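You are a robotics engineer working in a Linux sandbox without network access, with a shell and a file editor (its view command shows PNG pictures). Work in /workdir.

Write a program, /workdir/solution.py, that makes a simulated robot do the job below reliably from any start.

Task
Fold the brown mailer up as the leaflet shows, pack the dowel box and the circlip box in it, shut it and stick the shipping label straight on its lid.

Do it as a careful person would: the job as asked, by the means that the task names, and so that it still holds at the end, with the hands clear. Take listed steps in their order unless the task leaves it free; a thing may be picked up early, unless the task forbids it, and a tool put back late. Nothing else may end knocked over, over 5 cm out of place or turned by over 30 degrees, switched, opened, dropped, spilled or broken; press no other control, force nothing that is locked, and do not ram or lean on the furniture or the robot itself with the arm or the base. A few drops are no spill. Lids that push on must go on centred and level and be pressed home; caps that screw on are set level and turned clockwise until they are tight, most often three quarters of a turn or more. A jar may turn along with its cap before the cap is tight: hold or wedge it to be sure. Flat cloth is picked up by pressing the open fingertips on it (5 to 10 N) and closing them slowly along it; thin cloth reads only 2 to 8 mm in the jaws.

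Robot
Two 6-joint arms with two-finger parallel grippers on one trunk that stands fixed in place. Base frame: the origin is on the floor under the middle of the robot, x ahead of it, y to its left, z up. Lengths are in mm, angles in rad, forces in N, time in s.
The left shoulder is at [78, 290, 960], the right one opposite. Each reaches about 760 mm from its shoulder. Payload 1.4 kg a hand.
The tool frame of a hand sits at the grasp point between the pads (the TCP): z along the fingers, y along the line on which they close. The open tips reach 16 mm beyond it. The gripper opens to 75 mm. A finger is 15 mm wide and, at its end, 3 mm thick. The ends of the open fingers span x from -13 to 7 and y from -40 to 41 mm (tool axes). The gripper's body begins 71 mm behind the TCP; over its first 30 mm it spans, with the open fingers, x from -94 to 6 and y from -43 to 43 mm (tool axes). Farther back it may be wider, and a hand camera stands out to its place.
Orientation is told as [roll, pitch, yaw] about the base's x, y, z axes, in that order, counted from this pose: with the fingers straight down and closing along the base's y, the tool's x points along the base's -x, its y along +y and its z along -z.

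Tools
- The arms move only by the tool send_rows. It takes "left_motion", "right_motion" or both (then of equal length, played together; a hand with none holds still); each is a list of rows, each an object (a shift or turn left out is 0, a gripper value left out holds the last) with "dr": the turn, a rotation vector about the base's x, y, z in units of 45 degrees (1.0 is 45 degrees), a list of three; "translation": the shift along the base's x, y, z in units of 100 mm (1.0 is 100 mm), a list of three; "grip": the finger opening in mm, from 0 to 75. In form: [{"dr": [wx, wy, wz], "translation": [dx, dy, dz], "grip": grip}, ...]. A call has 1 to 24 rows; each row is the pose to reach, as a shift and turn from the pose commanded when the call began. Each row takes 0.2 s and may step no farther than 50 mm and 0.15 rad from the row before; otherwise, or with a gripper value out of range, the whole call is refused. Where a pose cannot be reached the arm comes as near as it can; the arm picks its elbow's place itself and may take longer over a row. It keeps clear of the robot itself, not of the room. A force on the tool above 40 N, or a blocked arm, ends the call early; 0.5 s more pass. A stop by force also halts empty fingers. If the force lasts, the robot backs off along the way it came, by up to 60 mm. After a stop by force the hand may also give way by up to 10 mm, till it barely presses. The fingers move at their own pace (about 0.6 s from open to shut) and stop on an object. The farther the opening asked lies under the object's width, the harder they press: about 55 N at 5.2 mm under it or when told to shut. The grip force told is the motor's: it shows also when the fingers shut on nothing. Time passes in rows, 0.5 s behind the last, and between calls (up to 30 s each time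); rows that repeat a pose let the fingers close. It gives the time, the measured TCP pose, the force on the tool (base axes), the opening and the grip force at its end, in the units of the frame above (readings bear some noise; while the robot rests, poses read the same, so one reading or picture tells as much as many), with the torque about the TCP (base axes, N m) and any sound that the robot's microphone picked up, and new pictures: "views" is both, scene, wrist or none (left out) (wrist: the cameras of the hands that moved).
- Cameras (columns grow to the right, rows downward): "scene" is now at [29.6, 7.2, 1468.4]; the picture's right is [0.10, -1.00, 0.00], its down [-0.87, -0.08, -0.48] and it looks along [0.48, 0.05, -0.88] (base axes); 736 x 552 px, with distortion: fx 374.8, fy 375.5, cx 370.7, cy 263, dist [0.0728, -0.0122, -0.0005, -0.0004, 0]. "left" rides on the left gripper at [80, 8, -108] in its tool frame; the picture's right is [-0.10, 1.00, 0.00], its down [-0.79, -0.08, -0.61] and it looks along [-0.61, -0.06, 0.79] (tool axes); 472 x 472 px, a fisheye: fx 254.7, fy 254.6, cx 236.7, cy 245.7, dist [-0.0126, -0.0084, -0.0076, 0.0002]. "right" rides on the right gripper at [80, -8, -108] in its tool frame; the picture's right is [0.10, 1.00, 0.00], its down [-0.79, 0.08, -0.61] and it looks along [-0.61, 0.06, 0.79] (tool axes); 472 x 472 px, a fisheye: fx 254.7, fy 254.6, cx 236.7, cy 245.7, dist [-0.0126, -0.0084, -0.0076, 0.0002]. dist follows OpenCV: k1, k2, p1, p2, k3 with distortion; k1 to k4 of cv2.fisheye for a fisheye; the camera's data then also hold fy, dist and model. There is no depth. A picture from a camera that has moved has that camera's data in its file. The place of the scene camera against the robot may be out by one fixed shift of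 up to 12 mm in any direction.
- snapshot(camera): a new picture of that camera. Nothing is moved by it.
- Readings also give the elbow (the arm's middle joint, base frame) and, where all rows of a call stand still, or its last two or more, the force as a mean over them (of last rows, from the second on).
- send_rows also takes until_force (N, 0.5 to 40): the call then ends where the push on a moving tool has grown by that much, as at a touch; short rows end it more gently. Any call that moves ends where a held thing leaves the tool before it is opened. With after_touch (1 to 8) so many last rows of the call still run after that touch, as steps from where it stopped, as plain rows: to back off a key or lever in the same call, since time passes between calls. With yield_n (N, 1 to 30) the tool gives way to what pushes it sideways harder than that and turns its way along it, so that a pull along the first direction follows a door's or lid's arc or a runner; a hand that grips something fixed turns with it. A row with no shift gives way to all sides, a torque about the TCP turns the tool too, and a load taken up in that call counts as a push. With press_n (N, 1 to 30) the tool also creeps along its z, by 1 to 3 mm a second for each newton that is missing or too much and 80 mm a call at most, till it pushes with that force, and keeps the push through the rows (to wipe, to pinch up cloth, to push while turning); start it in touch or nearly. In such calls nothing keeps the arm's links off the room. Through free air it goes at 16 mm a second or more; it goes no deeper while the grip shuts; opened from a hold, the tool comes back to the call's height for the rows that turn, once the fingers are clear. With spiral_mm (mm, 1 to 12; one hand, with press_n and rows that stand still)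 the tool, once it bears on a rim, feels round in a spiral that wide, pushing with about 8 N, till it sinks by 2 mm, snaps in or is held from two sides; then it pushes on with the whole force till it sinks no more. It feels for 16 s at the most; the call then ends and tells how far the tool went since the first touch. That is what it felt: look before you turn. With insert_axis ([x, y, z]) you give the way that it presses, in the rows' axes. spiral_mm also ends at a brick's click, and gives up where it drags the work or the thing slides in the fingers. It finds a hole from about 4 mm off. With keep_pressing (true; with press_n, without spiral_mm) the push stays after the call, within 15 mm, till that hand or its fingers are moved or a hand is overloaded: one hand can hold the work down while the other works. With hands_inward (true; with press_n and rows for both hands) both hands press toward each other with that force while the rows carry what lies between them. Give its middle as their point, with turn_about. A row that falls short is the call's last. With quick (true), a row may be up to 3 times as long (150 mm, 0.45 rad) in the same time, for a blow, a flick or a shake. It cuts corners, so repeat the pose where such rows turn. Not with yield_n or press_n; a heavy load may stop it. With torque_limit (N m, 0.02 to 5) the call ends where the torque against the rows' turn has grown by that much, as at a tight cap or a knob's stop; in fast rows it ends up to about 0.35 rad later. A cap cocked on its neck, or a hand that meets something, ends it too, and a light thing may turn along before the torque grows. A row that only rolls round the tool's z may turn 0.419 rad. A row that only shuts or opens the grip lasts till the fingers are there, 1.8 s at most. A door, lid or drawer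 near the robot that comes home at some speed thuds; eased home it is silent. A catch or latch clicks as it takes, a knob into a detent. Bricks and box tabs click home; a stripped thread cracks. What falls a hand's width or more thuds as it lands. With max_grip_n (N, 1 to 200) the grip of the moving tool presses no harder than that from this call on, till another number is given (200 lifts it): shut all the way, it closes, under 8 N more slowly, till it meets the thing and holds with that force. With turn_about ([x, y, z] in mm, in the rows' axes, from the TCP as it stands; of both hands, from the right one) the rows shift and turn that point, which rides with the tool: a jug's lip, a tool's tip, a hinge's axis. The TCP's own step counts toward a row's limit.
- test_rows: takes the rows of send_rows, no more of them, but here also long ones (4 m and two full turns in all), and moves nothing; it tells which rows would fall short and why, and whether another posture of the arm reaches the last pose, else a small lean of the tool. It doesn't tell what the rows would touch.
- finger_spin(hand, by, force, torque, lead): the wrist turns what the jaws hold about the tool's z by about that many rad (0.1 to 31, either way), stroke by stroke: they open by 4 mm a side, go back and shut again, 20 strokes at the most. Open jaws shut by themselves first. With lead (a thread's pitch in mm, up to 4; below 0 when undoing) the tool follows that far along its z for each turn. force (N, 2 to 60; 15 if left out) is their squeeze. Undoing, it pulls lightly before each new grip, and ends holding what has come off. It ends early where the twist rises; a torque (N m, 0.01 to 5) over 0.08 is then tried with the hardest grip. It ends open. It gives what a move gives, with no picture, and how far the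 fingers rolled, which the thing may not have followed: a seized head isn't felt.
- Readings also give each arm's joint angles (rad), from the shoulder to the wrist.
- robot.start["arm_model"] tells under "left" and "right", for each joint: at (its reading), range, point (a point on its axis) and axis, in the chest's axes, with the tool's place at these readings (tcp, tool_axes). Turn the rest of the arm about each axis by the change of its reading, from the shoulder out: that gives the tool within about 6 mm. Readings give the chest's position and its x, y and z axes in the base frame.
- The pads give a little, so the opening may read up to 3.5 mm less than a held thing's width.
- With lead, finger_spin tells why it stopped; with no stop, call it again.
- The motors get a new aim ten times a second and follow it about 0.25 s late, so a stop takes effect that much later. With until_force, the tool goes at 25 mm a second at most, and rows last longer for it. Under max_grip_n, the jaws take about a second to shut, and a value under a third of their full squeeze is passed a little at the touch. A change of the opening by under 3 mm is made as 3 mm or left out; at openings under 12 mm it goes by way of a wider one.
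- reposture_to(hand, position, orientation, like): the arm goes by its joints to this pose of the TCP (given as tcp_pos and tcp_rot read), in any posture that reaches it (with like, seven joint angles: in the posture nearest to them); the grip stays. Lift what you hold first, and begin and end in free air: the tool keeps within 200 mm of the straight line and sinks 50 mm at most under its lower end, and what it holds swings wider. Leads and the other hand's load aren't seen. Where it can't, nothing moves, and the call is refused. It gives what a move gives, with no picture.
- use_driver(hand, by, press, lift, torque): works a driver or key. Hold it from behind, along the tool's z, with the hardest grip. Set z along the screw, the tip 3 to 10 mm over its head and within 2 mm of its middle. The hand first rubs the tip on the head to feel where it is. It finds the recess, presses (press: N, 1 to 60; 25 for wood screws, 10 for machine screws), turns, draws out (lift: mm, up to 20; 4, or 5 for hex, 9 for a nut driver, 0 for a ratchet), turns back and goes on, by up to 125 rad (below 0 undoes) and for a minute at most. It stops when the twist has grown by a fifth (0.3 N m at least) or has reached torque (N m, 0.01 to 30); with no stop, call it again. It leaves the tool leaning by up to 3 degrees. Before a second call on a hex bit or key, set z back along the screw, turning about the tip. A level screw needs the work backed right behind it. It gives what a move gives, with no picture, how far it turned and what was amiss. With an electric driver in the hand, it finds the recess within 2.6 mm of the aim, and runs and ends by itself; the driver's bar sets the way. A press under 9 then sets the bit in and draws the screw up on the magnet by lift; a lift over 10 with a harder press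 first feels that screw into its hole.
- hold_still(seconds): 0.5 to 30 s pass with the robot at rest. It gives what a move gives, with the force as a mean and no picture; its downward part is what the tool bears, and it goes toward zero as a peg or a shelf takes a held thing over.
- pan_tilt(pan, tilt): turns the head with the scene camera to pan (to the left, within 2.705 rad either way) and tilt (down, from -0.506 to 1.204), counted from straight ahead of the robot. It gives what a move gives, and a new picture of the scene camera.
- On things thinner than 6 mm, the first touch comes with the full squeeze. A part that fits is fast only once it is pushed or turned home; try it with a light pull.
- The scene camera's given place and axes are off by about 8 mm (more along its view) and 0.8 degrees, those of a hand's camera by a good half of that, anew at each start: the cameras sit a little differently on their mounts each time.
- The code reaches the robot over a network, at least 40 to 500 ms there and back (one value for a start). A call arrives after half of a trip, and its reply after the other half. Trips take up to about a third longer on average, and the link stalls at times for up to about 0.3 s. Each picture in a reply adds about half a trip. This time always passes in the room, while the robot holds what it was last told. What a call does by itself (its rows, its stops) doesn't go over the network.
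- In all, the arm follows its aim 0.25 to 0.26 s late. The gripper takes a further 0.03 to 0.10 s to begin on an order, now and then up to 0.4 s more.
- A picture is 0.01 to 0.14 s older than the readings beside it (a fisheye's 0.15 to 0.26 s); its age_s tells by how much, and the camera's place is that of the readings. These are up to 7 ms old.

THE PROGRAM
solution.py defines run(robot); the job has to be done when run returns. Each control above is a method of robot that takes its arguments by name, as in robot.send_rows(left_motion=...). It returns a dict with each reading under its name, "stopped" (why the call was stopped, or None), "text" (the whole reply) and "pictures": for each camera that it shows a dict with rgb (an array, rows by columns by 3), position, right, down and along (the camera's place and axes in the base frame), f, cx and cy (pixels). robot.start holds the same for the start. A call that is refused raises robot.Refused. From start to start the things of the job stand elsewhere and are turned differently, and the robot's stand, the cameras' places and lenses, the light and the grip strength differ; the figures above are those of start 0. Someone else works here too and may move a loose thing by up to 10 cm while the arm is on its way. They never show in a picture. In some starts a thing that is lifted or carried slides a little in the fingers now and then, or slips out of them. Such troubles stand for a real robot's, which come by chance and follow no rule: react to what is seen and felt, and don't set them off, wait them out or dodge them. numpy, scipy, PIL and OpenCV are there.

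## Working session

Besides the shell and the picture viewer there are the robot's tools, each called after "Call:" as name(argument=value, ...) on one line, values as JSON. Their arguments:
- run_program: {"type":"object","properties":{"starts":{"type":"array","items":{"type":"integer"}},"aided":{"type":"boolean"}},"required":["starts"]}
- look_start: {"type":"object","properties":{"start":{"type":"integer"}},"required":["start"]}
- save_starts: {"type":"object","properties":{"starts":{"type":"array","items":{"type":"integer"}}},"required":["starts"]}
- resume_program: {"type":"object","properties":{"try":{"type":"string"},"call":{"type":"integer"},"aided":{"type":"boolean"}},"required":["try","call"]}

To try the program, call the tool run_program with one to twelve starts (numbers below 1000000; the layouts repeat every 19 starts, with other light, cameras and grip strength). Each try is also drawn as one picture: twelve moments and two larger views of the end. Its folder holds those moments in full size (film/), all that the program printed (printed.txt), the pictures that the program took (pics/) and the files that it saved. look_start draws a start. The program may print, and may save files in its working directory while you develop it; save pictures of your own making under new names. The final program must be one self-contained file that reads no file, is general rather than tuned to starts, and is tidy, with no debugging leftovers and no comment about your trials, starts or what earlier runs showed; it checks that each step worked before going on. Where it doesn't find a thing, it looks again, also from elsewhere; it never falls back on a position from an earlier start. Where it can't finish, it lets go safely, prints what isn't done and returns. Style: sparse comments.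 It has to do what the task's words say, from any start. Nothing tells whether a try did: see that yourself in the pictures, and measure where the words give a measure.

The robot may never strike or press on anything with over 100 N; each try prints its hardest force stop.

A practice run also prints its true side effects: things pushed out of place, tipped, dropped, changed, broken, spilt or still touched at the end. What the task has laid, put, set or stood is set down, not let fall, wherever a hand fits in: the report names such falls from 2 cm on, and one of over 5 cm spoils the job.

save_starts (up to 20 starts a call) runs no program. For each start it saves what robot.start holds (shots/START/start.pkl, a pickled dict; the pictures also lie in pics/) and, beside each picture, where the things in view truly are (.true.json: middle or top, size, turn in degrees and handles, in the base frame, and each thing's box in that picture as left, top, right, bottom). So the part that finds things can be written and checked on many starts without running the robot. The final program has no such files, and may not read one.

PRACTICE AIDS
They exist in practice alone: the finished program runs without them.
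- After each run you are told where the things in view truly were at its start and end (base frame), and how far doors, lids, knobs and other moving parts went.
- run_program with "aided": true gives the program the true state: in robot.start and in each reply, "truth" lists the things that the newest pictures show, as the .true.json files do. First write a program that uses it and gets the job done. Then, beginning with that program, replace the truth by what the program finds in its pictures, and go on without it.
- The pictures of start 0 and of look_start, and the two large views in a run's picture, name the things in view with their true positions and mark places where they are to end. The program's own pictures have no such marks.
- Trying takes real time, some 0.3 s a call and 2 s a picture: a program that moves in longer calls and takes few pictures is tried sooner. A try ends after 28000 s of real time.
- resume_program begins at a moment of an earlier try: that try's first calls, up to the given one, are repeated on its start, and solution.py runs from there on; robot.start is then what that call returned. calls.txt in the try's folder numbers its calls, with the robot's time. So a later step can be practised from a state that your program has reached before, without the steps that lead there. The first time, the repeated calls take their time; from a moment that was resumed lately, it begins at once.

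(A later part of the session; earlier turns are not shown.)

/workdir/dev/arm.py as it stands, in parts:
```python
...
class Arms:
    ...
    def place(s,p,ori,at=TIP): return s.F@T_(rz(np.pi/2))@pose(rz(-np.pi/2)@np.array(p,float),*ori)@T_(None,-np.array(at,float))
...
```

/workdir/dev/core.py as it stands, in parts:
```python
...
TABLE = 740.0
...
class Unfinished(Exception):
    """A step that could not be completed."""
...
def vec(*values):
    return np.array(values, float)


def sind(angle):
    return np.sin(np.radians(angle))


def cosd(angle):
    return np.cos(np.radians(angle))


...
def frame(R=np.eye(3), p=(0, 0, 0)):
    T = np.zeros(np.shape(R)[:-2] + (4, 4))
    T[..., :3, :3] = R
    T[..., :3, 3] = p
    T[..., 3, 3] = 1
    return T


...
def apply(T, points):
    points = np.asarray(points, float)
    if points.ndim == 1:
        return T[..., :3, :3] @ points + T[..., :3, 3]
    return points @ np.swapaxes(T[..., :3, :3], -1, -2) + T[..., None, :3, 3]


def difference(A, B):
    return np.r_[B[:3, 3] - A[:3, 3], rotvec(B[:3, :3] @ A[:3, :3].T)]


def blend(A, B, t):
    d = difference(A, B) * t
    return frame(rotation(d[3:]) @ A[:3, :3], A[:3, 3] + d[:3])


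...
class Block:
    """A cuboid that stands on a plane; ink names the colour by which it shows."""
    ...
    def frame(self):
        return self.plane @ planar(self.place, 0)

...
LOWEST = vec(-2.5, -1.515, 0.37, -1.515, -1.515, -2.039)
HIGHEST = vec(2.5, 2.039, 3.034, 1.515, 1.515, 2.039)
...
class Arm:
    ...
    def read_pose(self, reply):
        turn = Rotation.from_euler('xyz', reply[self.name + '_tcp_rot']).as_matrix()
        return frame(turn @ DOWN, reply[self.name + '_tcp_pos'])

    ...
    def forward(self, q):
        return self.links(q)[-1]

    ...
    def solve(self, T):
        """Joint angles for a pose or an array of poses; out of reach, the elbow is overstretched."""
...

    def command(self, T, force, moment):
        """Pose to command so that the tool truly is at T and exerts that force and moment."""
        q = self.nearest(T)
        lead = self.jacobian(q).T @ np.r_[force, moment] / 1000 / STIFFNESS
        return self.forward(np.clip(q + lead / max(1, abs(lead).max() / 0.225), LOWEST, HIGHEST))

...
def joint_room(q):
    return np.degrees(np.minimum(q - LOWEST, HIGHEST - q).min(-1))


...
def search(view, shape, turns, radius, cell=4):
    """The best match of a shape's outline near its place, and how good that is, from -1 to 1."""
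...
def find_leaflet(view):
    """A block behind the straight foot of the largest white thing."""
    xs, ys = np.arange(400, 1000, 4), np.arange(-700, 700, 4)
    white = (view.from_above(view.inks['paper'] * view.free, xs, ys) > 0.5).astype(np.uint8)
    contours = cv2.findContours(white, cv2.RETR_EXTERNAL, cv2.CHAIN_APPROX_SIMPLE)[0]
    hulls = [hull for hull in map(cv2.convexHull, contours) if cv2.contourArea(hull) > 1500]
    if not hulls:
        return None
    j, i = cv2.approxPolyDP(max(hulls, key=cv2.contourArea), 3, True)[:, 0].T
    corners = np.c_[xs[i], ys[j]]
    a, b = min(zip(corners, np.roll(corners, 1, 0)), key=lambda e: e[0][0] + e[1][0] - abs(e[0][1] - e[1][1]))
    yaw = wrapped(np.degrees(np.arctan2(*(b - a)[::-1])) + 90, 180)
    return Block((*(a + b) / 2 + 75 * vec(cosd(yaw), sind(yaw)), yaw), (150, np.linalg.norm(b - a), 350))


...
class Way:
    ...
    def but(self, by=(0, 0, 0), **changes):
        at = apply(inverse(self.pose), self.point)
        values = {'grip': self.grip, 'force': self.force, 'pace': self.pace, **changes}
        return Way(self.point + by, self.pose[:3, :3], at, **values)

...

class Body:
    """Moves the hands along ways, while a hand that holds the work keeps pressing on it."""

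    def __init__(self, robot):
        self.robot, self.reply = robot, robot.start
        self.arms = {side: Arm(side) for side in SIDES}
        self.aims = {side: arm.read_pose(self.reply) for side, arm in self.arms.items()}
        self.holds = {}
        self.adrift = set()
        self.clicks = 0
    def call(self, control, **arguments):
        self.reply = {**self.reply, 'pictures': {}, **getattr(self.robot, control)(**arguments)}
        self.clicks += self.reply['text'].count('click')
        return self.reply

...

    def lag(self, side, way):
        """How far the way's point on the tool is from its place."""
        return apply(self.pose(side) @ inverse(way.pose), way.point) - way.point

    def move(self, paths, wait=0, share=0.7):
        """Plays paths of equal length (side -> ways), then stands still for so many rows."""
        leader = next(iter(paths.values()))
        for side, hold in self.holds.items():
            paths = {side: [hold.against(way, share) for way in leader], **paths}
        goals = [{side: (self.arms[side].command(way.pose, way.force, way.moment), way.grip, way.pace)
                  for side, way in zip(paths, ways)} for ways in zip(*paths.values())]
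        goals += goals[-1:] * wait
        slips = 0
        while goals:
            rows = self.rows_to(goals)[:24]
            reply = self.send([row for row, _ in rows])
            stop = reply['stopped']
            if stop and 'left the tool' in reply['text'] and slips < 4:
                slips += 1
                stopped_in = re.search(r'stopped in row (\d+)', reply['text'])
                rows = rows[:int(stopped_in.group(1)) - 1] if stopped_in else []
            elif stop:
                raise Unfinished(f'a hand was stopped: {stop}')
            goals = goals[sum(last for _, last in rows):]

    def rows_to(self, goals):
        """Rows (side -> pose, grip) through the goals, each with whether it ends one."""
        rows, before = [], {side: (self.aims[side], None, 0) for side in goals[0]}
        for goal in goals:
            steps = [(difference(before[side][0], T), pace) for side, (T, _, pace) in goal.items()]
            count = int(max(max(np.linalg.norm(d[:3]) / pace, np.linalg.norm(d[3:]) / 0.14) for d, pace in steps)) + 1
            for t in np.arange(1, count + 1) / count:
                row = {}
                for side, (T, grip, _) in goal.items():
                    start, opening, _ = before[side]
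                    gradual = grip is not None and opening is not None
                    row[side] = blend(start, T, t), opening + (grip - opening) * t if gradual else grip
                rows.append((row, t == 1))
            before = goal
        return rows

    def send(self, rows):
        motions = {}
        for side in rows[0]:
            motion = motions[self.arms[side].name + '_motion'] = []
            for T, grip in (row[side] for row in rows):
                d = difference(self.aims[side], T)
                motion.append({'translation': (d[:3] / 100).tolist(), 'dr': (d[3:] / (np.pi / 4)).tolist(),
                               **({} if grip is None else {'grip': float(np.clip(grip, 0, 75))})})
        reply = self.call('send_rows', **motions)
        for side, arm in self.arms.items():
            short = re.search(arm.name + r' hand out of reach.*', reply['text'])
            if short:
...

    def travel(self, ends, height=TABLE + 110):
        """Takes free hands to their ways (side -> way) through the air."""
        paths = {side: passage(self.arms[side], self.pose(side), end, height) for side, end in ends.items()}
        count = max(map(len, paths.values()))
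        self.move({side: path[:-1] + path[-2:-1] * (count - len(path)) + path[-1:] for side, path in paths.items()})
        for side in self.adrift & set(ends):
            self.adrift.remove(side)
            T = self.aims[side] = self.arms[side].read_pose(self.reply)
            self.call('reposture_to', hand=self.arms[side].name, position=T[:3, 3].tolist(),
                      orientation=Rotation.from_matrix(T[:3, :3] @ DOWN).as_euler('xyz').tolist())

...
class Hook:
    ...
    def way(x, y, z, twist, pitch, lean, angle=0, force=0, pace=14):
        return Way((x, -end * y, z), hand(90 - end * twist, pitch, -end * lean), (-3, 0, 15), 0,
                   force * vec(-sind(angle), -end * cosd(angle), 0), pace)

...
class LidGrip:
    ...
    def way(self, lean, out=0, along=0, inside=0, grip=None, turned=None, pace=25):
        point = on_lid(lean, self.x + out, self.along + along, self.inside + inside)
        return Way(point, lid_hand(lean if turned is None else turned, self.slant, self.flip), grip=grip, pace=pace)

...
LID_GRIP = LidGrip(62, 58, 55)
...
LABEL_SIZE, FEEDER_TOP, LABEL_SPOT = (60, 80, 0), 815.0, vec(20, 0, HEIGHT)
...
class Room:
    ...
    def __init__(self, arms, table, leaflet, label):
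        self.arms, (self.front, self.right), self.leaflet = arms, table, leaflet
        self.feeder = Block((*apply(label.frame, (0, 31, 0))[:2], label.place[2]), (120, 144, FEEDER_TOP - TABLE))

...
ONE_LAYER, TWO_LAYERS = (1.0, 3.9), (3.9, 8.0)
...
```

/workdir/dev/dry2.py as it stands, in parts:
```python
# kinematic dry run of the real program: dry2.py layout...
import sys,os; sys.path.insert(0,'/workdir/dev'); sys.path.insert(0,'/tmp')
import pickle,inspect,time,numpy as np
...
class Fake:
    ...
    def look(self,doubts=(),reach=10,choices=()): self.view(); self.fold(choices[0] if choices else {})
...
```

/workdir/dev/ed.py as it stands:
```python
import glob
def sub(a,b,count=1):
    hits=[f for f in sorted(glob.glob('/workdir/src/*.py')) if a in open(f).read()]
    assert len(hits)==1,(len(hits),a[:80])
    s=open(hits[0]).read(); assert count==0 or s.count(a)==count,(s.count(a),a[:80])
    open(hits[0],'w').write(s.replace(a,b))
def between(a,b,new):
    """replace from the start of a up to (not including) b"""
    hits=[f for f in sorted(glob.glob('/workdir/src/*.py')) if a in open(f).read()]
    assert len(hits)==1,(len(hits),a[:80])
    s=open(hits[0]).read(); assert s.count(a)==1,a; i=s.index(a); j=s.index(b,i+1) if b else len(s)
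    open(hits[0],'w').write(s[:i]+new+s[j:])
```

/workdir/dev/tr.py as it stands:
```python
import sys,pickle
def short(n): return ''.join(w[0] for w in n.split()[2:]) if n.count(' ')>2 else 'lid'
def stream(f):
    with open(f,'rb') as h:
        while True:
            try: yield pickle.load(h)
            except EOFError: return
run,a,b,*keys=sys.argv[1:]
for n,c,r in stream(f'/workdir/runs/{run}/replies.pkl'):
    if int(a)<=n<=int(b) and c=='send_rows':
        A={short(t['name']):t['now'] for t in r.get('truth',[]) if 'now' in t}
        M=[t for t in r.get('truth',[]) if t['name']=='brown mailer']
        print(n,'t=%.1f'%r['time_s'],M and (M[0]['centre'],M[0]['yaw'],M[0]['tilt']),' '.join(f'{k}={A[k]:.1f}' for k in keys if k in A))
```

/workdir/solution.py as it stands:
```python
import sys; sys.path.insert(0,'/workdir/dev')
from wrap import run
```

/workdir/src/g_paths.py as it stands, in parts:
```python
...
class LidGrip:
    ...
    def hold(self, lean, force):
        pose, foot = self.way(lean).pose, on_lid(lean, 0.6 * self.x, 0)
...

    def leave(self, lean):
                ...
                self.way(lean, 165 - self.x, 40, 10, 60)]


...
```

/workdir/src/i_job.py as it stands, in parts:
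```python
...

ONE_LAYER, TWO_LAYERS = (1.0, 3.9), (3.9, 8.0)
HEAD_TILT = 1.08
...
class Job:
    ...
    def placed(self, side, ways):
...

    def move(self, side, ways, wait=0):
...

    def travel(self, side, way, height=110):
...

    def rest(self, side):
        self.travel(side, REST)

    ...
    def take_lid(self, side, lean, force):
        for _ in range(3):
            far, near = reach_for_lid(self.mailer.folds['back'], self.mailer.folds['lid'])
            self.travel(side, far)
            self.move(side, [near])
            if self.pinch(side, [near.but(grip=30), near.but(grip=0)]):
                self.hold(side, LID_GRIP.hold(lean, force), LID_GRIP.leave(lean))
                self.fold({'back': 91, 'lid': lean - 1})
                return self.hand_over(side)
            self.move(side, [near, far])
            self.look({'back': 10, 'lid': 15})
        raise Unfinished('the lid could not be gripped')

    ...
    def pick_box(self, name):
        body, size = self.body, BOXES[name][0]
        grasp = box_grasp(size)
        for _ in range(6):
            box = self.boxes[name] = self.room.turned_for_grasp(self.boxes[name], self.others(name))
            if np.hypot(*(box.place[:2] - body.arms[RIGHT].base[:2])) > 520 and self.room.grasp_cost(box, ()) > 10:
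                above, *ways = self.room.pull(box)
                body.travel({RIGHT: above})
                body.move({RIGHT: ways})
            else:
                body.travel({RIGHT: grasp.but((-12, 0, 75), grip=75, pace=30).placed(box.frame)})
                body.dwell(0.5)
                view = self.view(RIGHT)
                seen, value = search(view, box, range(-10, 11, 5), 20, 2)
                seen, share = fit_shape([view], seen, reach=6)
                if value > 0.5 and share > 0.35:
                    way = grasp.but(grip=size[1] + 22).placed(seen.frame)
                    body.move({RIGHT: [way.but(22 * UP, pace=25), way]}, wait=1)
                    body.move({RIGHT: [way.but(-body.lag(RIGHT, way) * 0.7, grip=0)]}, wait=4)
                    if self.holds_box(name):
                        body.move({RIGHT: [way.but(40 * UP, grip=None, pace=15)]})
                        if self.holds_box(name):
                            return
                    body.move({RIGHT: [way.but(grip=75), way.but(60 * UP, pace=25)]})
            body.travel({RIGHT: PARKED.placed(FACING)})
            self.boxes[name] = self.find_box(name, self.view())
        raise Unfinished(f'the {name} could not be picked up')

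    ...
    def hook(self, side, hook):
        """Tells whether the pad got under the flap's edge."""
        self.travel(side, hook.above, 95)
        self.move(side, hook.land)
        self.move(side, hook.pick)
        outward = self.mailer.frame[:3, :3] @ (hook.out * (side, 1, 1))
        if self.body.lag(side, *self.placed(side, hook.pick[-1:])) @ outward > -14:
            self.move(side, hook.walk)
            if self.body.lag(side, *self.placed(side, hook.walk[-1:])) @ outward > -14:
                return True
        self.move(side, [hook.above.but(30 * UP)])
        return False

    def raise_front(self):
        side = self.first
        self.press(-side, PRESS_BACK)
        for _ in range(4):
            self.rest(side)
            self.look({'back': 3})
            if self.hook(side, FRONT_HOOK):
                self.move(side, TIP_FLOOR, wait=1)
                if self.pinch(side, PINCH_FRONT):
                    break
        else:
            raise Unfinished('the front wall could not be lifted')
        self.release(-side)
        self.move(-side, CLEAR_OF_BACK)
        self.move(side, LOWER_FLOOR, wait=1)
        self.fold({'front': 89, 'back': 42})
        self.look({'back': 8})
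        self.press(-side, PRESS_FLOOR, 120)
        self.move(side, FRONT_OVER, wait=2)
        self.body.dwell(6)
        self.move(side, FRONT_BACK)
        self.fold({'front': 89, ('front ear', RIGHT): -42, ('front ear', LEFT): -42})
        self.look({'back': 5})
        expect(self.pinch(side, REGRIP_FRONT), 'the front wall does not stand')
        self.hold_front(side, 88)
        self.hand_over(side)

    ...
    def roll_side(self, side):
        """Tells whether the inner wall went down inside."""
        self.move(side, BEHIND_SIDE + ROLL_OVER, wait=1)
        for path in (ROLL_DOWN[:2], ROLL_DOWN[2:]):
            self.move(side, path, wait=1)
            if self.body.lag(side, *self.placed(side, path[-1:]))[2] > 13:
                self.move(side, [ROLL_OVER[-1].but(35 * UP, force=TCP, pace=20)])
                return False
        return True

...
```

View /tmp/a.png

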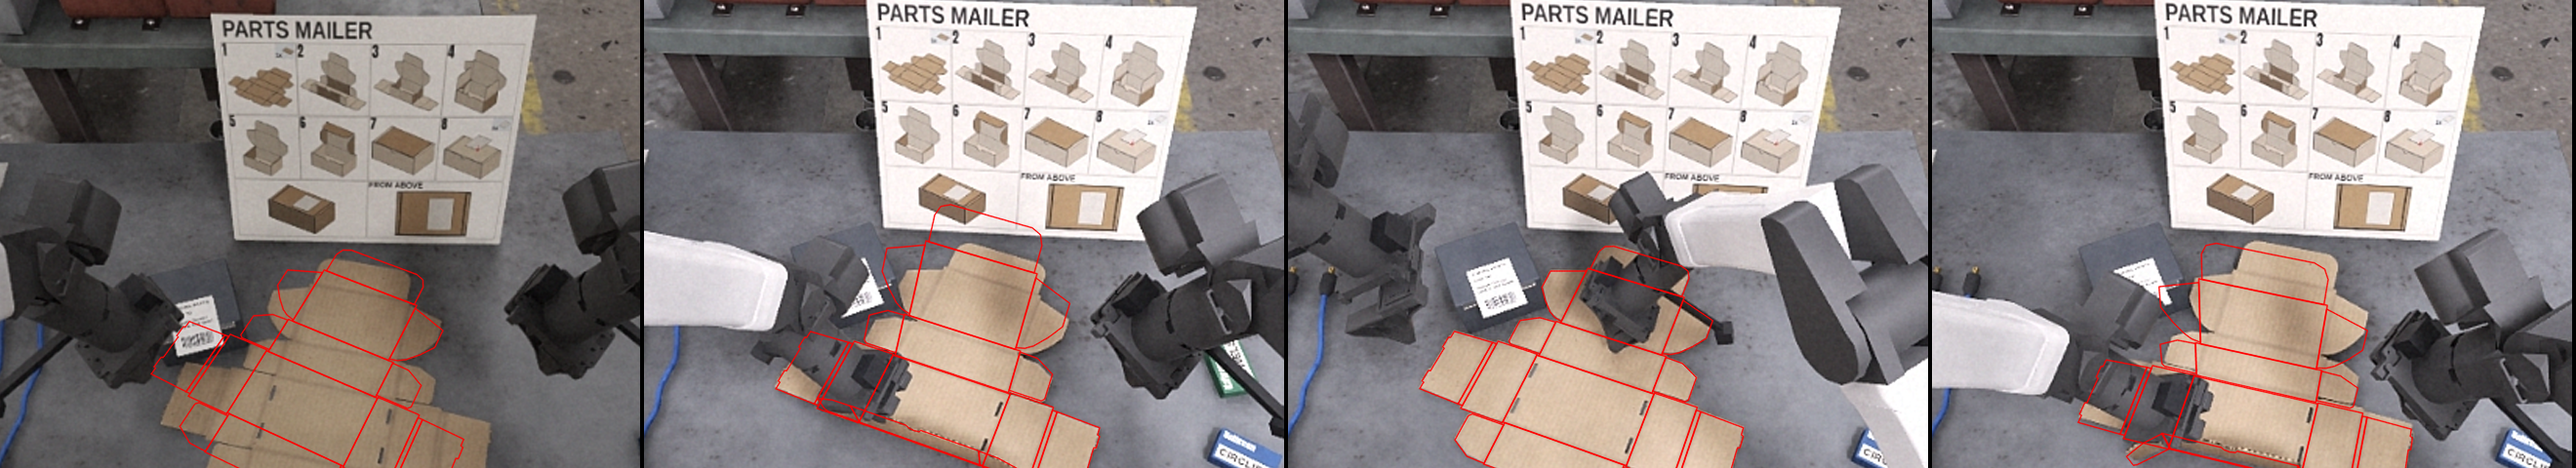

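```bash
cd /workdir; for r in runs/08[678]_*; do echo $r $(grep -c "raise_front/hook .*19\.\]" $r/log.txt) $(grep -c "raise_side/hook .*19\.\]" $r/log.txt); done; grep -h "raise_front/hook .*19\.\]" runs/08[78]_*/log.txt | cut -c1-130; sed -n '/== 6/,$p' runs/088_start5/log.txt | cut -c1-170 | head -36
```

```text
runs/086_start0 2 2
runs/086_start11 0 0
runs/086_start13 2 2
runs/086_start16 2 2
runs/086_start2 2 4
runs/086_start9 2 4
runs/087_start0 4 2
runs/087_start11 4 2
runs/087_start13 2 2
runs/087_start16 2 0
runs/087_start2 2 2
runs/087_start9 2 2
runs/088_start16 4 4
runs/088_start17 4 0
runs/088_start4 0 0
runs/088_start5 4 2
runs/088_start7 4 2
runs/088_start9 4 4
65 raise_front/hook L[ -52. -113.   19.] lag[ 3.  2. -1.] f[ 0. -6. -1.] g30.5 M351,40,-118 z746 t5 bw=5
66 raise_front/hook L[ -52. -113.   19.] lag[-1. 54. 22.] f[ 0. -0. -0.] g30.0 M351,41,-118 bw=0
72 raise_front/hook L[ -52. -113.   19.] lag[ 3.  3. -2.] f[-0. -6. -1.] g30.5 M351,41,-118 z747 t6 bw=6
73 raise_front/hook L[ -52. -113.   19.] lag[2. 1. 2.] f[ 1. -9. -0.] g30.5 M352,41,-118 z747 t6 
61 raise_front/hook L[ -52. -113.   19.] lag[ 2.  3. -2.] f[-1. -6. -2.] g30.9 M400,52,-109 z745 t4 bw=4
62 raise_front/hook L[ -52. -113.   19.] lag[ 0. 52. 22.] f[ 1.  0. -2.] g30.3 M400,52,-109 bw=0
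68 raise_front/hook L[ -52. -113.   19.] lag[ 1.  3. -2.] f[-0. -6. -1.] g30.9 M401,52,-110 z746 t5 bw=5
69 raise_front/hook L[ -52. -113.   19.] lag[-2.  2.  1.] f[ 2. -5. -1.] g30.9 M401,52,-110 z747 t5 
86 raise_front/hook L[ -52. -113.   19.] lag[ 2.  3. -1.] f[ 0. -5. -1.] g30.7 M380,52,-111 z746 t4 bw=4
87 raise_front/hook L[ -52. -113.   19.] lag[-2. -0.  1.] f[ 1. -7. -2.] g30.7 M380,52,-112 z745 t4 
61 raise_front/hook R[  52. -113.   19.] lag[-1.  4. -2.] f[ 1. -6.  0.] g31.0 M412,-50,-74 z746 t4 bw=4
62 raise_front/hook R[  52. -113.   19.] lag[3. 2. 2.] f[ 1. -5. -1.] g31.0 M412,-51,-74 z745 t4 
57 raise_front/hook R[  52. -113.   19.] lag[ 1.  2. -0.] f[ 1. -6. -1.] g30.2 M406,-51,-72 z746 t5 bw=5
58 raise_front/hook R[  52. -113.   19.] lag[ 3. -0.  1.] f[-0. -9.  2.] g30.4 M406,-51,-72 z745 t4 
62 raise_front/hook R[  52. -113.   19.] lag[-1.  3. -1.] f[ 0. -5. -0.] g30.9 M408,-47,-70 z746 t5 bw=4
63 raise_front/hook R[  52. -113.   19.] lag[2. 1. 2.] f[ 1. -7.  0.] g30.9 M408,-47,-70 z745 t4 
61 raise_front/hook R[  52. -113.   19.] lag[-1.  4. -1.] f[-0. -6. -1.] g30.7 M404,-57,-71 z746 t5 bw=5
62 raise_front/hook R[  52. -113.   19.] lag[-1. 51. 22.] f[ 0.  0. -1.] g30.2 M403,-58,-71 bw=0
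68 raise_front/hook R[  52. -113.   19.] lag[-2.  4. -2.] f[-0. -6. -1.] g30.7 M404,-58,-71 z746 t5 bw=5
69 raise_front/hook R[  52. -113.   19.] lag[1. 1. 1.] f[-1. -9.  0.] g30.7 M404,-58,-71 z746 t5 
58 raise_front/hook L[ -52. -113.   19.] lag[ 3.  3. -1.] f[-0. -6. -0.] g30.4 M352,67,-110 z746 t5 bw=5
59 raise_front/hook L[ -52. -113.   19.] lag[ 3. 53. 22.] f[-0.  0.  0.] g30.1 M352,68,-110 bw=0
65 raise_front/hook L[ -52. -113.   19.] lag[ 3.  3. -1.] f[ 1. -6. -2.] g30.7 M352,67,-110 z746 t5 bw=5
66 raise_front/hook L[ -52. -113.   19.] lag[1. 1. 1.] f[ 1. -8. -0.] g30.7 M352,67,-110 z746 t5 
61 raise_front/hook L[ -52. -113.   19.] lag[ 1.  3. -0.] f[ 0. -7. -1.] g30.4 M423,52,-113 z746 t5 bw=5
62 raise_front/hook L[ -52. -113.   19.] lag[-2. 50. 21.] f[ 0. -2.  1.] g29.9 M423,53,-113 bw=-0
68 raise_front/hook L[ -52. -113.   19.] lag[ 2.  3. -2.] f[-1. -6. -2.] g30.4 M424,53,-113 z746 t5 bw=5
69 raise_front/hook L[ -52. -113.   19.] lag[-1.  1.  2.] f[-0. -7. -0.] g30.4 M424,53,-113 z746 t5 
57 raise_front/hook R[  52. -113.   19.] lag[-1.  3. -1.] f[ 1. -6. -1.] g30.7 M428,-90,-69 z745 t4 bw=4
58 raise_front/hook R[  52. -113.   19.] lag[ 4. 55. 25.] f[-1. -0.  0.] g30.0 M428,-90,-69 bw=-0
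64 raise_front/hook R[  52. -113.   19.] lag[-0.  2. -1.] f[ 1. -5. -1.] g30.7 M429,-90,-69 z746 t4 bw=4
65 raise_front/hook R[  52. -113.   19.] lag[2. 0. 1.] f[-0. -8.  0.] g30.7 M429,-91,-68 z746 t5 
62 raise_front/hook R[  52. -113.   19.] lag[-1.  4. -1.] f[ 0. -4. -2.] g30.8 M404,-43,-69 z746 t4 bw=4
63 raise_front/hook R[  52. -113.   19.] lag[-1. 50. 21.] f[-0.  1. -1.] g30.3 M404,-44,-68 bw=0
69 raise_front/hook R[  52. -113.   19.] lag[1. 4. 1.] f[ 1. -6. -1.] g30.8 M406,-44,-68 z746 t5 bw=5
70 raise_front/hook R[  52. -113.   19.] lag[2. 3. 3.] f[ 1. -5. -0.] g30.8 M406,-44,-68 z747 t6 
142 == 6 one side t=302 real=318
144 first_side/carry R[149. -58.  42.] lag[0. 3. 1.] f[-1. -1.  3.] g2.5 M415,-85,-83 
145 first_side/carry R[149. -62.  42.] lag[0. 5. 0.] f[-1.  2.  1.] g2.5 M415,-86,-83 
146   fit card [424. -85. -83.] share 0.96 err 8.7,0.8,-0.1  [1]
147 first_side/carry/renew_hold R[ 52. -55.  42.] lag[ 2. -1. -1.] f[ 1.  0. 12.] g2.5 M415,-86,-83 
149 first_side/take_lid L[-62. 112. 102.] lag[-1.  1.  3.] f[-0.  3. -1.] g67.6 M415,-86,-83 
150 first_side/take_lid/pinch L[-62. 112. 102.] lag[-0. -4.  7.] f[-2. -1.  2.] g2.1 M416,-86,-84 bw=68 lid=-4
151 first_side/take_lid/hold/renew_hold L[-37.  54.  62.] lag[-3. 16. -4.] f[-2.  3. 12.] g2.1 M416,-86,-84 bw=77 lid=-9
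152 first_side/take_lid/hand_over/release R[ 52. -55.  87.] lag[ 0. -2. -3.] f[-0. -1. -0.] g28.5 M416,-86,-84 
154   fit card [425. -86. -84.] share 0.70 err 8.9,0.4,0.5  [1]
156 first_side/raise_side/hook R[222.   8.   0.] lag[ 1.  1. -0.] f[0. 1. 6.] g36.3 M416,-86,-84 
157 first_side/raise_side/hook R[214.   8.  19.] lag[ 1. -0. -3.] f[6. 1. 1.] g36.8 M412,-90,-84 riw=4 rwt=4 row=3 lid=-12
158 first_side/raise_side/hook R[214.   8.  19.] lag[ 3. -3. -2.] f[8. 0. 0.] g37.0 M412,-90,-84 
159 first_side/raise_side R[178. -10.  30.] lag[ 4. -0.  1.] f[ 5. -0.  1.] g36.6 M412,-90,-84 riw=17 rwt=30
160 first_side/raise_side/pinch R[172. -10.  38.] lag[ 2.  2. -1.] f[-0.  1. -0.] g2.1 M412,-90,-84 riw=14 row=12 bw=80
161 first_side/raise_side R[ 83. -10.  91.] lag[4. 2. 2.] f[ 4.  1. -0.] g2.1 M411,-90,-84 riw=-3 rwt=9 row=90 rbe=90
162 first_side/raise_side R[185. -10. 128.] lag[-0. -2.  0.] f[ 0. -2. -1.] g61.6 M411,-90,-84 riw=4 rwt=13 row=44 rbe=80
163   fit card [420. -89. -84.] share 0.91 err 9.3,1.0,-0.1 bw=83(80) lid=-19(-12) [1]
164 first_side/latch_side/renew_hold L[-37.  54.  62.] lag[-4. 12. -3.] f[-2.  2. 11.] g2.1 M411,-90,-84 
165 first_side/latch_side/roll_side R[ 42. -10.  66.] lag[ 7. -1. -4.] f[ 1. -1.  3.] g55.2 M411,-90,-84 riw=38 rwt=58 row=90 rbe=91
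166 first_side/latch_side/roll_side R[46.  2. 40.] lag[-2. -3.  3.] f[1. 0. 2.] g48.3 M411,-90,-84 riw=45 rwt=74
167 first_side/latch_side/roll_side R[66. 20. 26.] lag[ 0. -1.  3.] f[ 1. -1.  2.] g29.4 M411,-90,-84 riw=78 lid=-15
168 first_side/latch_side R[85. 20. 22.] lag[2. 2. 6.] f[ 2. -5.  8.] g8.5 M412,-90,-84 riw=112 rwt=68
169 first_side/latch_side R[88. 20. 22.] lag[1. 3. 6.] f[ 2. -1.  2.] g11.7 M412,-90,-84 
170 first_side/latch_side R[89. 20. 12.] lag[-0.  4.  7.] f[ 2. -2. 11.] g12.2 M412,-90,-84 
171 first_side/latch_side R[85.  0. 95.] lag[ 1. -2. -3.] f[ 0. -0. -1.] g24.2 M403,-91,-84 riw=65 rwt=40 row=52 rbe=80 lid=-12
173   fit card [412. -90. -84.] share 0.84 err 9.9,0.6,-0.1 bw=82(78) lid=-19(-12) [1]
173   fit card [412. -90. -84.] share 0.95 err 9.8,0.7,-0.2 row=53(52) rwt=40(40) riw=66(65) rbe=90(80) rfe=90(89) bw=82(78) lid=-19(-12) [1]
175 first_side/latch_side/renew_hold L[-37.  54.  62.] lag[-4. 10. -3.] f[-1.  3. 13.] g2.1 M402,-91,-84 
176 first_side/latch_side/roll_side R[ 42. -10.  66.] lag[  6.  -6. -10.] f[2. 0. 0.] g55.4 M402,-91,-84 riw=72 rwt=44 row=76 rbe=86 lid=-15
177 first_side/latch_side/roll_side R[46.  2. 40.] lag[ 3. -5. -2.] f[ 0. -2.  0.] g47.1 M402,-91,-84 riw=81 rwt=50 row=85
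178 first_side/latch_side/roll_side R[66. 20. 26.] lag[ 0. -0.  3.] f[ 1. -1.  1.] g29.4 M402,-92,-84 riw=97 rwt=58 row=88 rbe=89 bw=83
179 first_side/latch_side R[85. 20. 22.] lag[2. 1. 7.] f[ 3. -6.  9.] g8.5 M403,-92,-84 riw=118 rwt=62
180 first_side/latch_side R[88. 20. 22.] lag[0. 2. 4.] f[ 1. -0.  0.] g12.7 M403,-92,-84 riw=113 rwt=67
181 first_side/latch_side R[89. 20. 12.] lag[-0. -4. -3.] f[-0.  0.  5.] g12.9 M403,-92,-84 
182 first_side/latch_side R[85.  0. 95.] lag[ 1. -2. -3.] f[-0.  0. -0.] g27.1 M390,-93,-84 z743 t2 riw=68 rwt=40 row=52 rbe=80 bw=76 lid=-8
```

```bash
cd /workdir; python dev/tr.py 088_start16 59 69 fw bw lid; python dev/tr.py 088_start17 56 66 fw bw lid;  python dev/tr.py 087_start9 61 63 fw bw lid
```

```text
59 t=107.3 ([403.0, -57.0, 742.0], -72.0, 0) fw=0.0 bw=-0.0 lid=0.1
60 t=109.2 ([403.0, -57.0, 742.0], -72.0, 0) fw=0.0 bw=-0.0 lid=0.1
61 t=111.8 ([404.0, -57.0, 746.0], -71.0, 5) fw=1.4 bw=4.6 lid=0.1
62 t=114.1 ([403.0, -58.0, 742.0], -71.0, 0) fw=1.1 bw=0.0 lid=0.1
63 t=115.9 ([403.0, -58.0, 742.0], -71.0, 0) fw=1.1 bw=0.0 lid=0.1
64 t=119.0 ([403.0, -58.0, 742.0], -71.0, 0) bw=0.0 lid=0.1
66 t=123.1 ([403.0, -58.0, 742.0], -71.0, 0) fw=1.1 bw=0.0 lid=0.1
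67 t=125.0 ([403.0, -58.0, 742.0], -71.0, 0) fw=1.1 bw=0.0 lid=0.1
68 t=127.7 ([404.0, -58.0, 746.0], -71.0, 5) fw=1.3 bw=4.9 lid=0.1
69 t=129.8 ([404.0, -58.0, 746.0], -71.0, 5) fw=1.6 bw=5.2 lid=0.1
56 t=118.1 ([352.0, 68.0, 742.0], -110.0, 0) fw=0.0 bw=0.0 lid=0.1
57 t=119.8 ([352.0, 68.0, 742.0], -110.0, 0) fw=0.0 bw=0.0 lid=0.1
58 t=122.5 ([352.0, 67.0, 746.0], -110.0, 5) fw=1.7 bw=4.7 lid=0.1
59 t=124.7 ([352.0, 68.0, 742.0], -110.0, 0) fw=1.1 bw=0.1 lid=0.1
60 t=126.6 ([352.0, 68.0, 742.0], -110.0, 0) fw=1.1 bw=0.1 lid=0.1
61 t=129.7 ([352.0, 68.0, 742.0], -110.0, 0) bw=0.1 lid=0.1
63 t=134.0 ([352.0, 68.0, 742.0], -110.0, 0) fw=1.1 bw=0.1 lid=0.1
64 t=135.7 ([351.0, 68.0, 742.0], -110.0, 0) fw=1.1 bw=0.0 lid=0.1
65 t=138.5 ([352.0, 67.0, 746.0], -110.0, 5) fw=1.7 bw=5.1 lid=0.1
66 t=140.6 ([352.0, 67.0, 746.0], -110.0, 5) fw=1.9 bw=5.0 lid=0.1
61 t=128.4 ([407.0, -47.0, 742.0], -71.0, 0) fw=0.1 bw=-0.0 lid=0.0
62 t=131.2 ([408.0, -47.0, 746.0], -70.0, 5) fw=1.4 bw=4.5 lid=0.1
63 t=133.6 ([408.0, -47.0, 745.0], -70.0, 4) fw=1.6 bw=4.2 lid=0.1
```

```bash
cd /workdir
cat > /tmp/e.py <<'E'
import sys; sys.path.insert(0,'/workdir/dev')
from ed import *
between('''        slips = 0
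        while goals:''','''    def travel(self, ends''','''        slips = 0
        while goals:
            rows, ends = self.rows_to(goals)
            done = self.send(rows[:24])
            stop = self.reply['stopped']
            if stop and 'left the tool' in self.reply['text'] and slips < 5:
                slips += 1
            elif stop:
                raise Unfinished(f'a hand was stopped: {stop}')
            elif done < min(len(rows), 24):
                done = min(end for end in ends if end >= done)
            goals = goals[sum(end <= done for end in ends):]

    def rows_to(self, goals):
        """Rows (side -> pose, grip) through the goals, and how many of them lead to each goal."""
        rows, ends, before = [], [], {side: (self.aims[side], None, 0) for side in goals[0]}
        for goal in goals:
            count = max(rows_needed([before[side][0], T], pace) for side, (T, _, pace) in goal.items())
            for count in range(count, 3 * count + 1):
                poses = {side: [before[side][0], *(self.arms[side].within(blend(before[side][0], T, t))
                                                   for t in np.arange(1, count + 1) / count)]
                         for side, (T, _, _) in goal.items()}
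                if max(rows_needed(path, 48, 0.146) for path in poses.values()) == 1:
                    break
            for i in range(1, count + 1):
                rows.append({side: (poses[side][i], opening(before[side][1], grip, i / count))
                             for side, (_, grip, _) in goal.items()})
            ends.append(len(rows))
            before = goal
        return rows, ends

    def send(self, rows):
        """Gives the number of rows that were played."""
        motions = {}
        for side in rows[0]:
            motion = motions[self.arms[side].name + '_motion'] = []
            for T, grip in (row[side] for row in rows):
                d = difference(self.aims[side], T)
                motion.append({'translation': (d[:3] / 100).tolist(), 'dr': (d[3:] / (np.pi / 4)).tolist(),
                               **({} if grip is None else {'grip': float(np.clip(grip, 0, 75))})})
        reply = self.call('send_rows', **motions)
        stopped = re.search(r'stopped in row (\\d+)', reply['text'])
        short = dict(re.findall(r'(left|right) hand out of reach\\D*(\\d+)', reply['text']))
        done = int(stopped.group(1)) - 1 if stopped else min(map(int, short.values()), default=len(rows))
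        for side, arm in self.arms.items():
            if arm.name in short:
                self.adrift.add(side)
            if reply['stopped'] or arm.name in short:
                self.aims[side] = arm.read_pose(reply)
            elif side in rows[0]:
                self.aims[side] = rows[done - 1][side][0]
        return done

''')
sub('''class Body:
''','''def rows_needed(poses, pace, turn=0.138):
    steps = [difference(a, b) for a, b in zip(poses, poses[1:])]
    return int(max(max(np.linalg.norm(d[:3]) / pace, np.linalg.norm(d[3:]) / turn) for d in steps)) + 1


def opening(before, after, t):
    return after if before is None or after is None else before + (after - before) * t


class Body:
''')
sub('''    def command(self, T, force, moment):''','''    def within(self, T):
        """The pose, bent to the joints' ranges where it lies beyond them."""
        q = self.solve(T)
        return T if joint_room(q) > -1 else self.forward(np.clip(q, LOWEST, HIGHEST))

    def command(self, T, force, moment):''')
sub('''self.feeder = Block((*apply(label.frame, (0, 31, 0))[:2], label.place[2]), (120, 144, FEEDER_TOP - TABLE))''',
'''self.feeder = Block((*apply(label.frame, (0, 31, 0))[:2], label.place[2]), (120, 144, FEEDER_TOP), np.eye(4))''')
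sub('''    return Block((*(a + b) / 2 + 75 * vec(cosd(yaw), sind(yaw)), yaw), (150, np.linalg.norm(b - a), 350))''',
'''    place = (*(a + b) / 2 + 75 * vec(cosd(yaw), sind(yaw)), yaw)
    return Block(place, (150, np.linalg.norm(b - a), TABLE + 350), np.eye(4))''')
sub('ONE_LAYER, TWO_LAYERS = (1.0, 3.9), (3.9, 8.0)','ONE_LAYER, TWO_LAYERS = (1.0, 3.9), (3.3, 8.0)')
sub('''        for _ in range(4):
            self.rest(side)
            self.look({'back': 3})''','''        for _ in range(6):
            self.rest(side)
            self.look({'back': 3})''')
sub('''                self.hold(side, LID_GRIP.hold(lean, force), LID_GRIP.leave(lean))
''','''                way = LID_GRIP.hold(lean, force)
                if -side in self.body.holds:
                    self.move(side, [way.but(force=(0, -6, -4))], wait=2)
                for push in (0, 2, 4):
                    self.hold(side, way.but(force=way.force - (0, push, 0)), LID_GRIP.leave(lean))
                    if self.lag(side, way)[1] < 5:
                        break
''')
sub('''    def rest(self, side):''','''    def lag(self, side, way):
        return self.body.lag(side, *self.placed(side, [way])) @ self.mailer.frame[:3, :3] * (side, 1, 1)

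    def rest(self, side):''')
sub('''        outward = self.mailer.frame[:3, :3] @ (hook.out * (side, 1, 1))
        if self.body.lag(side, *self.placed(side, hook.pick[-1:])) @ outward > -14:
            self.move(side, hook.walk)
            if self.body.lag(side, *self.placed(side, hook.walk[-1:])) @ outward > -14:''','''        if self.lag(side, hook.pick[-1]) @ hook.out > -14:
            self.move(side, hook.walk)
            if self.lag(side, hook.walk[-1]) @ hook.out > -14:''')
sub('if self.body.lag(side, *self.placed(side, path[-1:]))[2] > 13:','if self.lag(side, path[-1])[2] > 13:')
E
python /tmp/e.py; python build.py dev; cat dev/dry2.py; cat build.py
```

```text
# kinematic dry run of the real program: dry2.py layout...
import sys,os; sys.path.insert(0,'/workdir/dev'); sys.path.insert(0,'/tmp')
import pickle,inspect,time,numpy as np
import core
from core import *
from plan import room_of
from scipy.spatial import cKDTree
class Refused(Exception): pass
def where(): return '/'.join(f.function for f in inspect.stack(0)[::-1] if f.filename.endswith('core.py') and f.function not in('move','send','call','<lambda>','<listcomp>','<dictcomp>'))[-50:]
def dense(P):
    n=len(P); i=np.arange(n); return np.vstack([P]+[(P+P[(i+k)%n])/2 for k in (1,2,n//2,n//3)])
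class Fake:
    Refused=Refused
    def __init__(s,i):
        s.start=pickle.load(open(f'/workdir/shots/{i}/start.pkl','rb')); s.t=0; s.n=0; s.pics=0
        s.arms={a.name:a for a in (Arm(1),Arm(-1))}; s.cmd={h:a.read_pose(s.start) for h,a in s.arms.items()}; s.g={h:75 for h in s.arms}; s.job=None; s.seen=set()
    def reply(s):
        r=dict(stopped=None,text='click' if 'latch_side/press' in where() else '',time_s=s.t,pictures={})
        for h,a in s.arms.items():
            T=s.cmd[h]; q=a.solve(T); e=a.side
            r.update({h+'_tcp_pos':T[:3,3],h+'_tcp_rot':Rotation.from_matrix(T[:3,:3]@DOWN).as_euler('xyz'),h+'_force':np.zeros(3),h+'_finger_gap':s.g[h],h+'_joint angles':[e*q[0],q[1],0,q[2],q[3],np.pi/2-e*q[4],-e*q[5]]})
        return r
    def snapshot(s,camera): s.n+=1; s.pics+=1; return s.reply()
    def pan_tilt(s,**k): s.n+=1; s.pics+=1; s.t+=1; return s.reply()
    def reposture_to(s,**k): s.n+=1; return s.reply()
    def hold_still(s,seconds): s.n+=1; s.t+=seconds; return s.reply()
    def send_rows(s,left_motion=None,right_motion=None,**k):
        s.n+=1; C=dict(s.cmd); rows={h:m for h,m in(('left',left_motion),('right',right_motion)) if m}; N=len(next(iter(rows.values()))); s.t+=.2*N+.5; worst=99; card=99; low=999; plate=99; jr=99; leaf=feed=99
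        wh=where(); tree=None
        assert N<=24 and len({len(m) for m in rows.values()})==1
        for i in range(N):
            for h,m in rows.items():
                T=frame(rotation(np.array(m[i]['dr'])*np.pi/4)@C[h][:3,:3],C[h][:3,3]+np.array(m[i]['translation'])*100); P=s.cmd[h]
                d=difference(P,T); assert np.linalg.norm(d[:3])<=50 and np.linalg.norm(d[3:])<=.15,(where(),d)
                s.cmd[h]=T; s.g[h]=m[i].get('grip',s.g[h]); q=s.arms[h].solve(T)
                if joint_room(q)<jr: jr=joint_room(q); jw=(h,int(np.minimum(q-LOWEST,HIGHEST-q).argmin()))
            if (i%2==0 or i==N-1) and not s.job.body.holds.get(99):
                cl={}
                for h,a in s.arms.items():
                    hold=s.job.body.holds.get(a.side)
                    q=a.solve(hold.pose) if hold else a.true_joints(a.solve(s.cmd[h]))
                    cl[h]=np.vstack([dense(p) for p in a.solids(q,s.g[h])[:-1]])
                    if h in rows:
                        plate=min(plate,CHEST_PLATE.distance(cl[h]).min())
                        if s.job.room and wh.endswith('travel') and a.side not in s.job.body.holds and 'drag' not in wh and 'press' not in wh and 'hook' not in wh:
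                            if tree is None: tree=cKDTree(np.vstack([np.vstack([o.mean(0)+(o-o.mean(0))*t for t in np.linspace(.1,1,10)]) for o in s.job.mailer.outlines(1)]))
                            card=min(card,tree.query(cl[h])[0].min())
                        if s.job.room: leaf=min(leaf,s.job.room.leaflet.distance(cl[h]).min()); feed=min(feed,s.job.room.feeder.distance(cl[h]).min())
                worst=min(worst,cKDTree(cl['left']).query(cl['right'])[0].min())
        o=''
        if worst<20: o+=f' hands {worst:.0f}'
        if card<12: o+=f' card {card:.0f}'
        if plate<18: o+=f' plate {plate:.0f}'
        if jr<2: o+=f' joint {jw} {jr:.0f}'
        if leaf<15: o+=f' leaf {leaf:.0f}'
        if feed<15 and 'take_label' not in where(): o+=f' feeder {feed:.0f}'
        if o: print('  ',s.n,where(),o)
        return s.reply()
def go(i):
    f=Fake(i); job=f.job=Job(f); arms,table,lf,label,m,boxes=room_of(i)
    Job.view=lambda self,side=None: self.body.call('snapshot',camera='scene')
    def look(self,doubts=(),reach=10,choices=()): self.view(); self.fold(choices[0] if choices else {})
    Job.look=look
    def pinch(self,side,ways,layers=None): self.move(side,ways,wait=3); return True
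    Job.pinch=pinch; Job.holds_box=lambda self,n: True
    Body.lag=lambda *a: np.zeros(3)
    Sight.learn=lambda self,v,b:b; Sight.count=lambda *a:9
    core.find_blank=lambda v:m; core.find_label=lambda *a:label; core.find_table=lambda *a:table; core.find_leaflet=lambda v:lf
    def fb(self,name,view):
        b=self.boxes.get(name,boxes[name])
        if 'pick_box' in where(): 
            d=b.place[:2]-arms[1].base[:2]; b=b.changed(by=(*(d/np.linalg.norm(d)*490-d),0))
        return b
    Job.find_box=fb
    core.search=lambda v,s,*a:(s,1); core.fit_shape=lambda v,s,*a,**k:(s,1)
    t0=time.time(); o=''
    for k,(name,step) in enumerate(job.steps()):
        t=f.t; step(); o+=f' {k}:{f.t-t:.0f}'
    print(i,'first',job.first,'lab',job.label_grasp[:3],o,'| calls',f.n,'pics',f.pics,'t',round(f.t),'cpu',round(time.time()-t0))
if __name__=='__main__':
    for i in sys.argv[1:]: go(int(i))
import glob
def text(): return ''.join(open(f).read() for f in sorted(glob.glob('/workdir/src/*.py'))).rstrip()+'\n'
def build(out='/workdir/dev/core.py'): open(out,'w').write(text())
if __name__=='__main__':
    import sys
    build()
    if len(sys.argv)>1: open('/workdir/solution.py','w').write(text() if sys.argv[1]=='final' else "import sys; sys.path.insert(0,'/workdir/dev')\nfrom wrap import run\n")
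```

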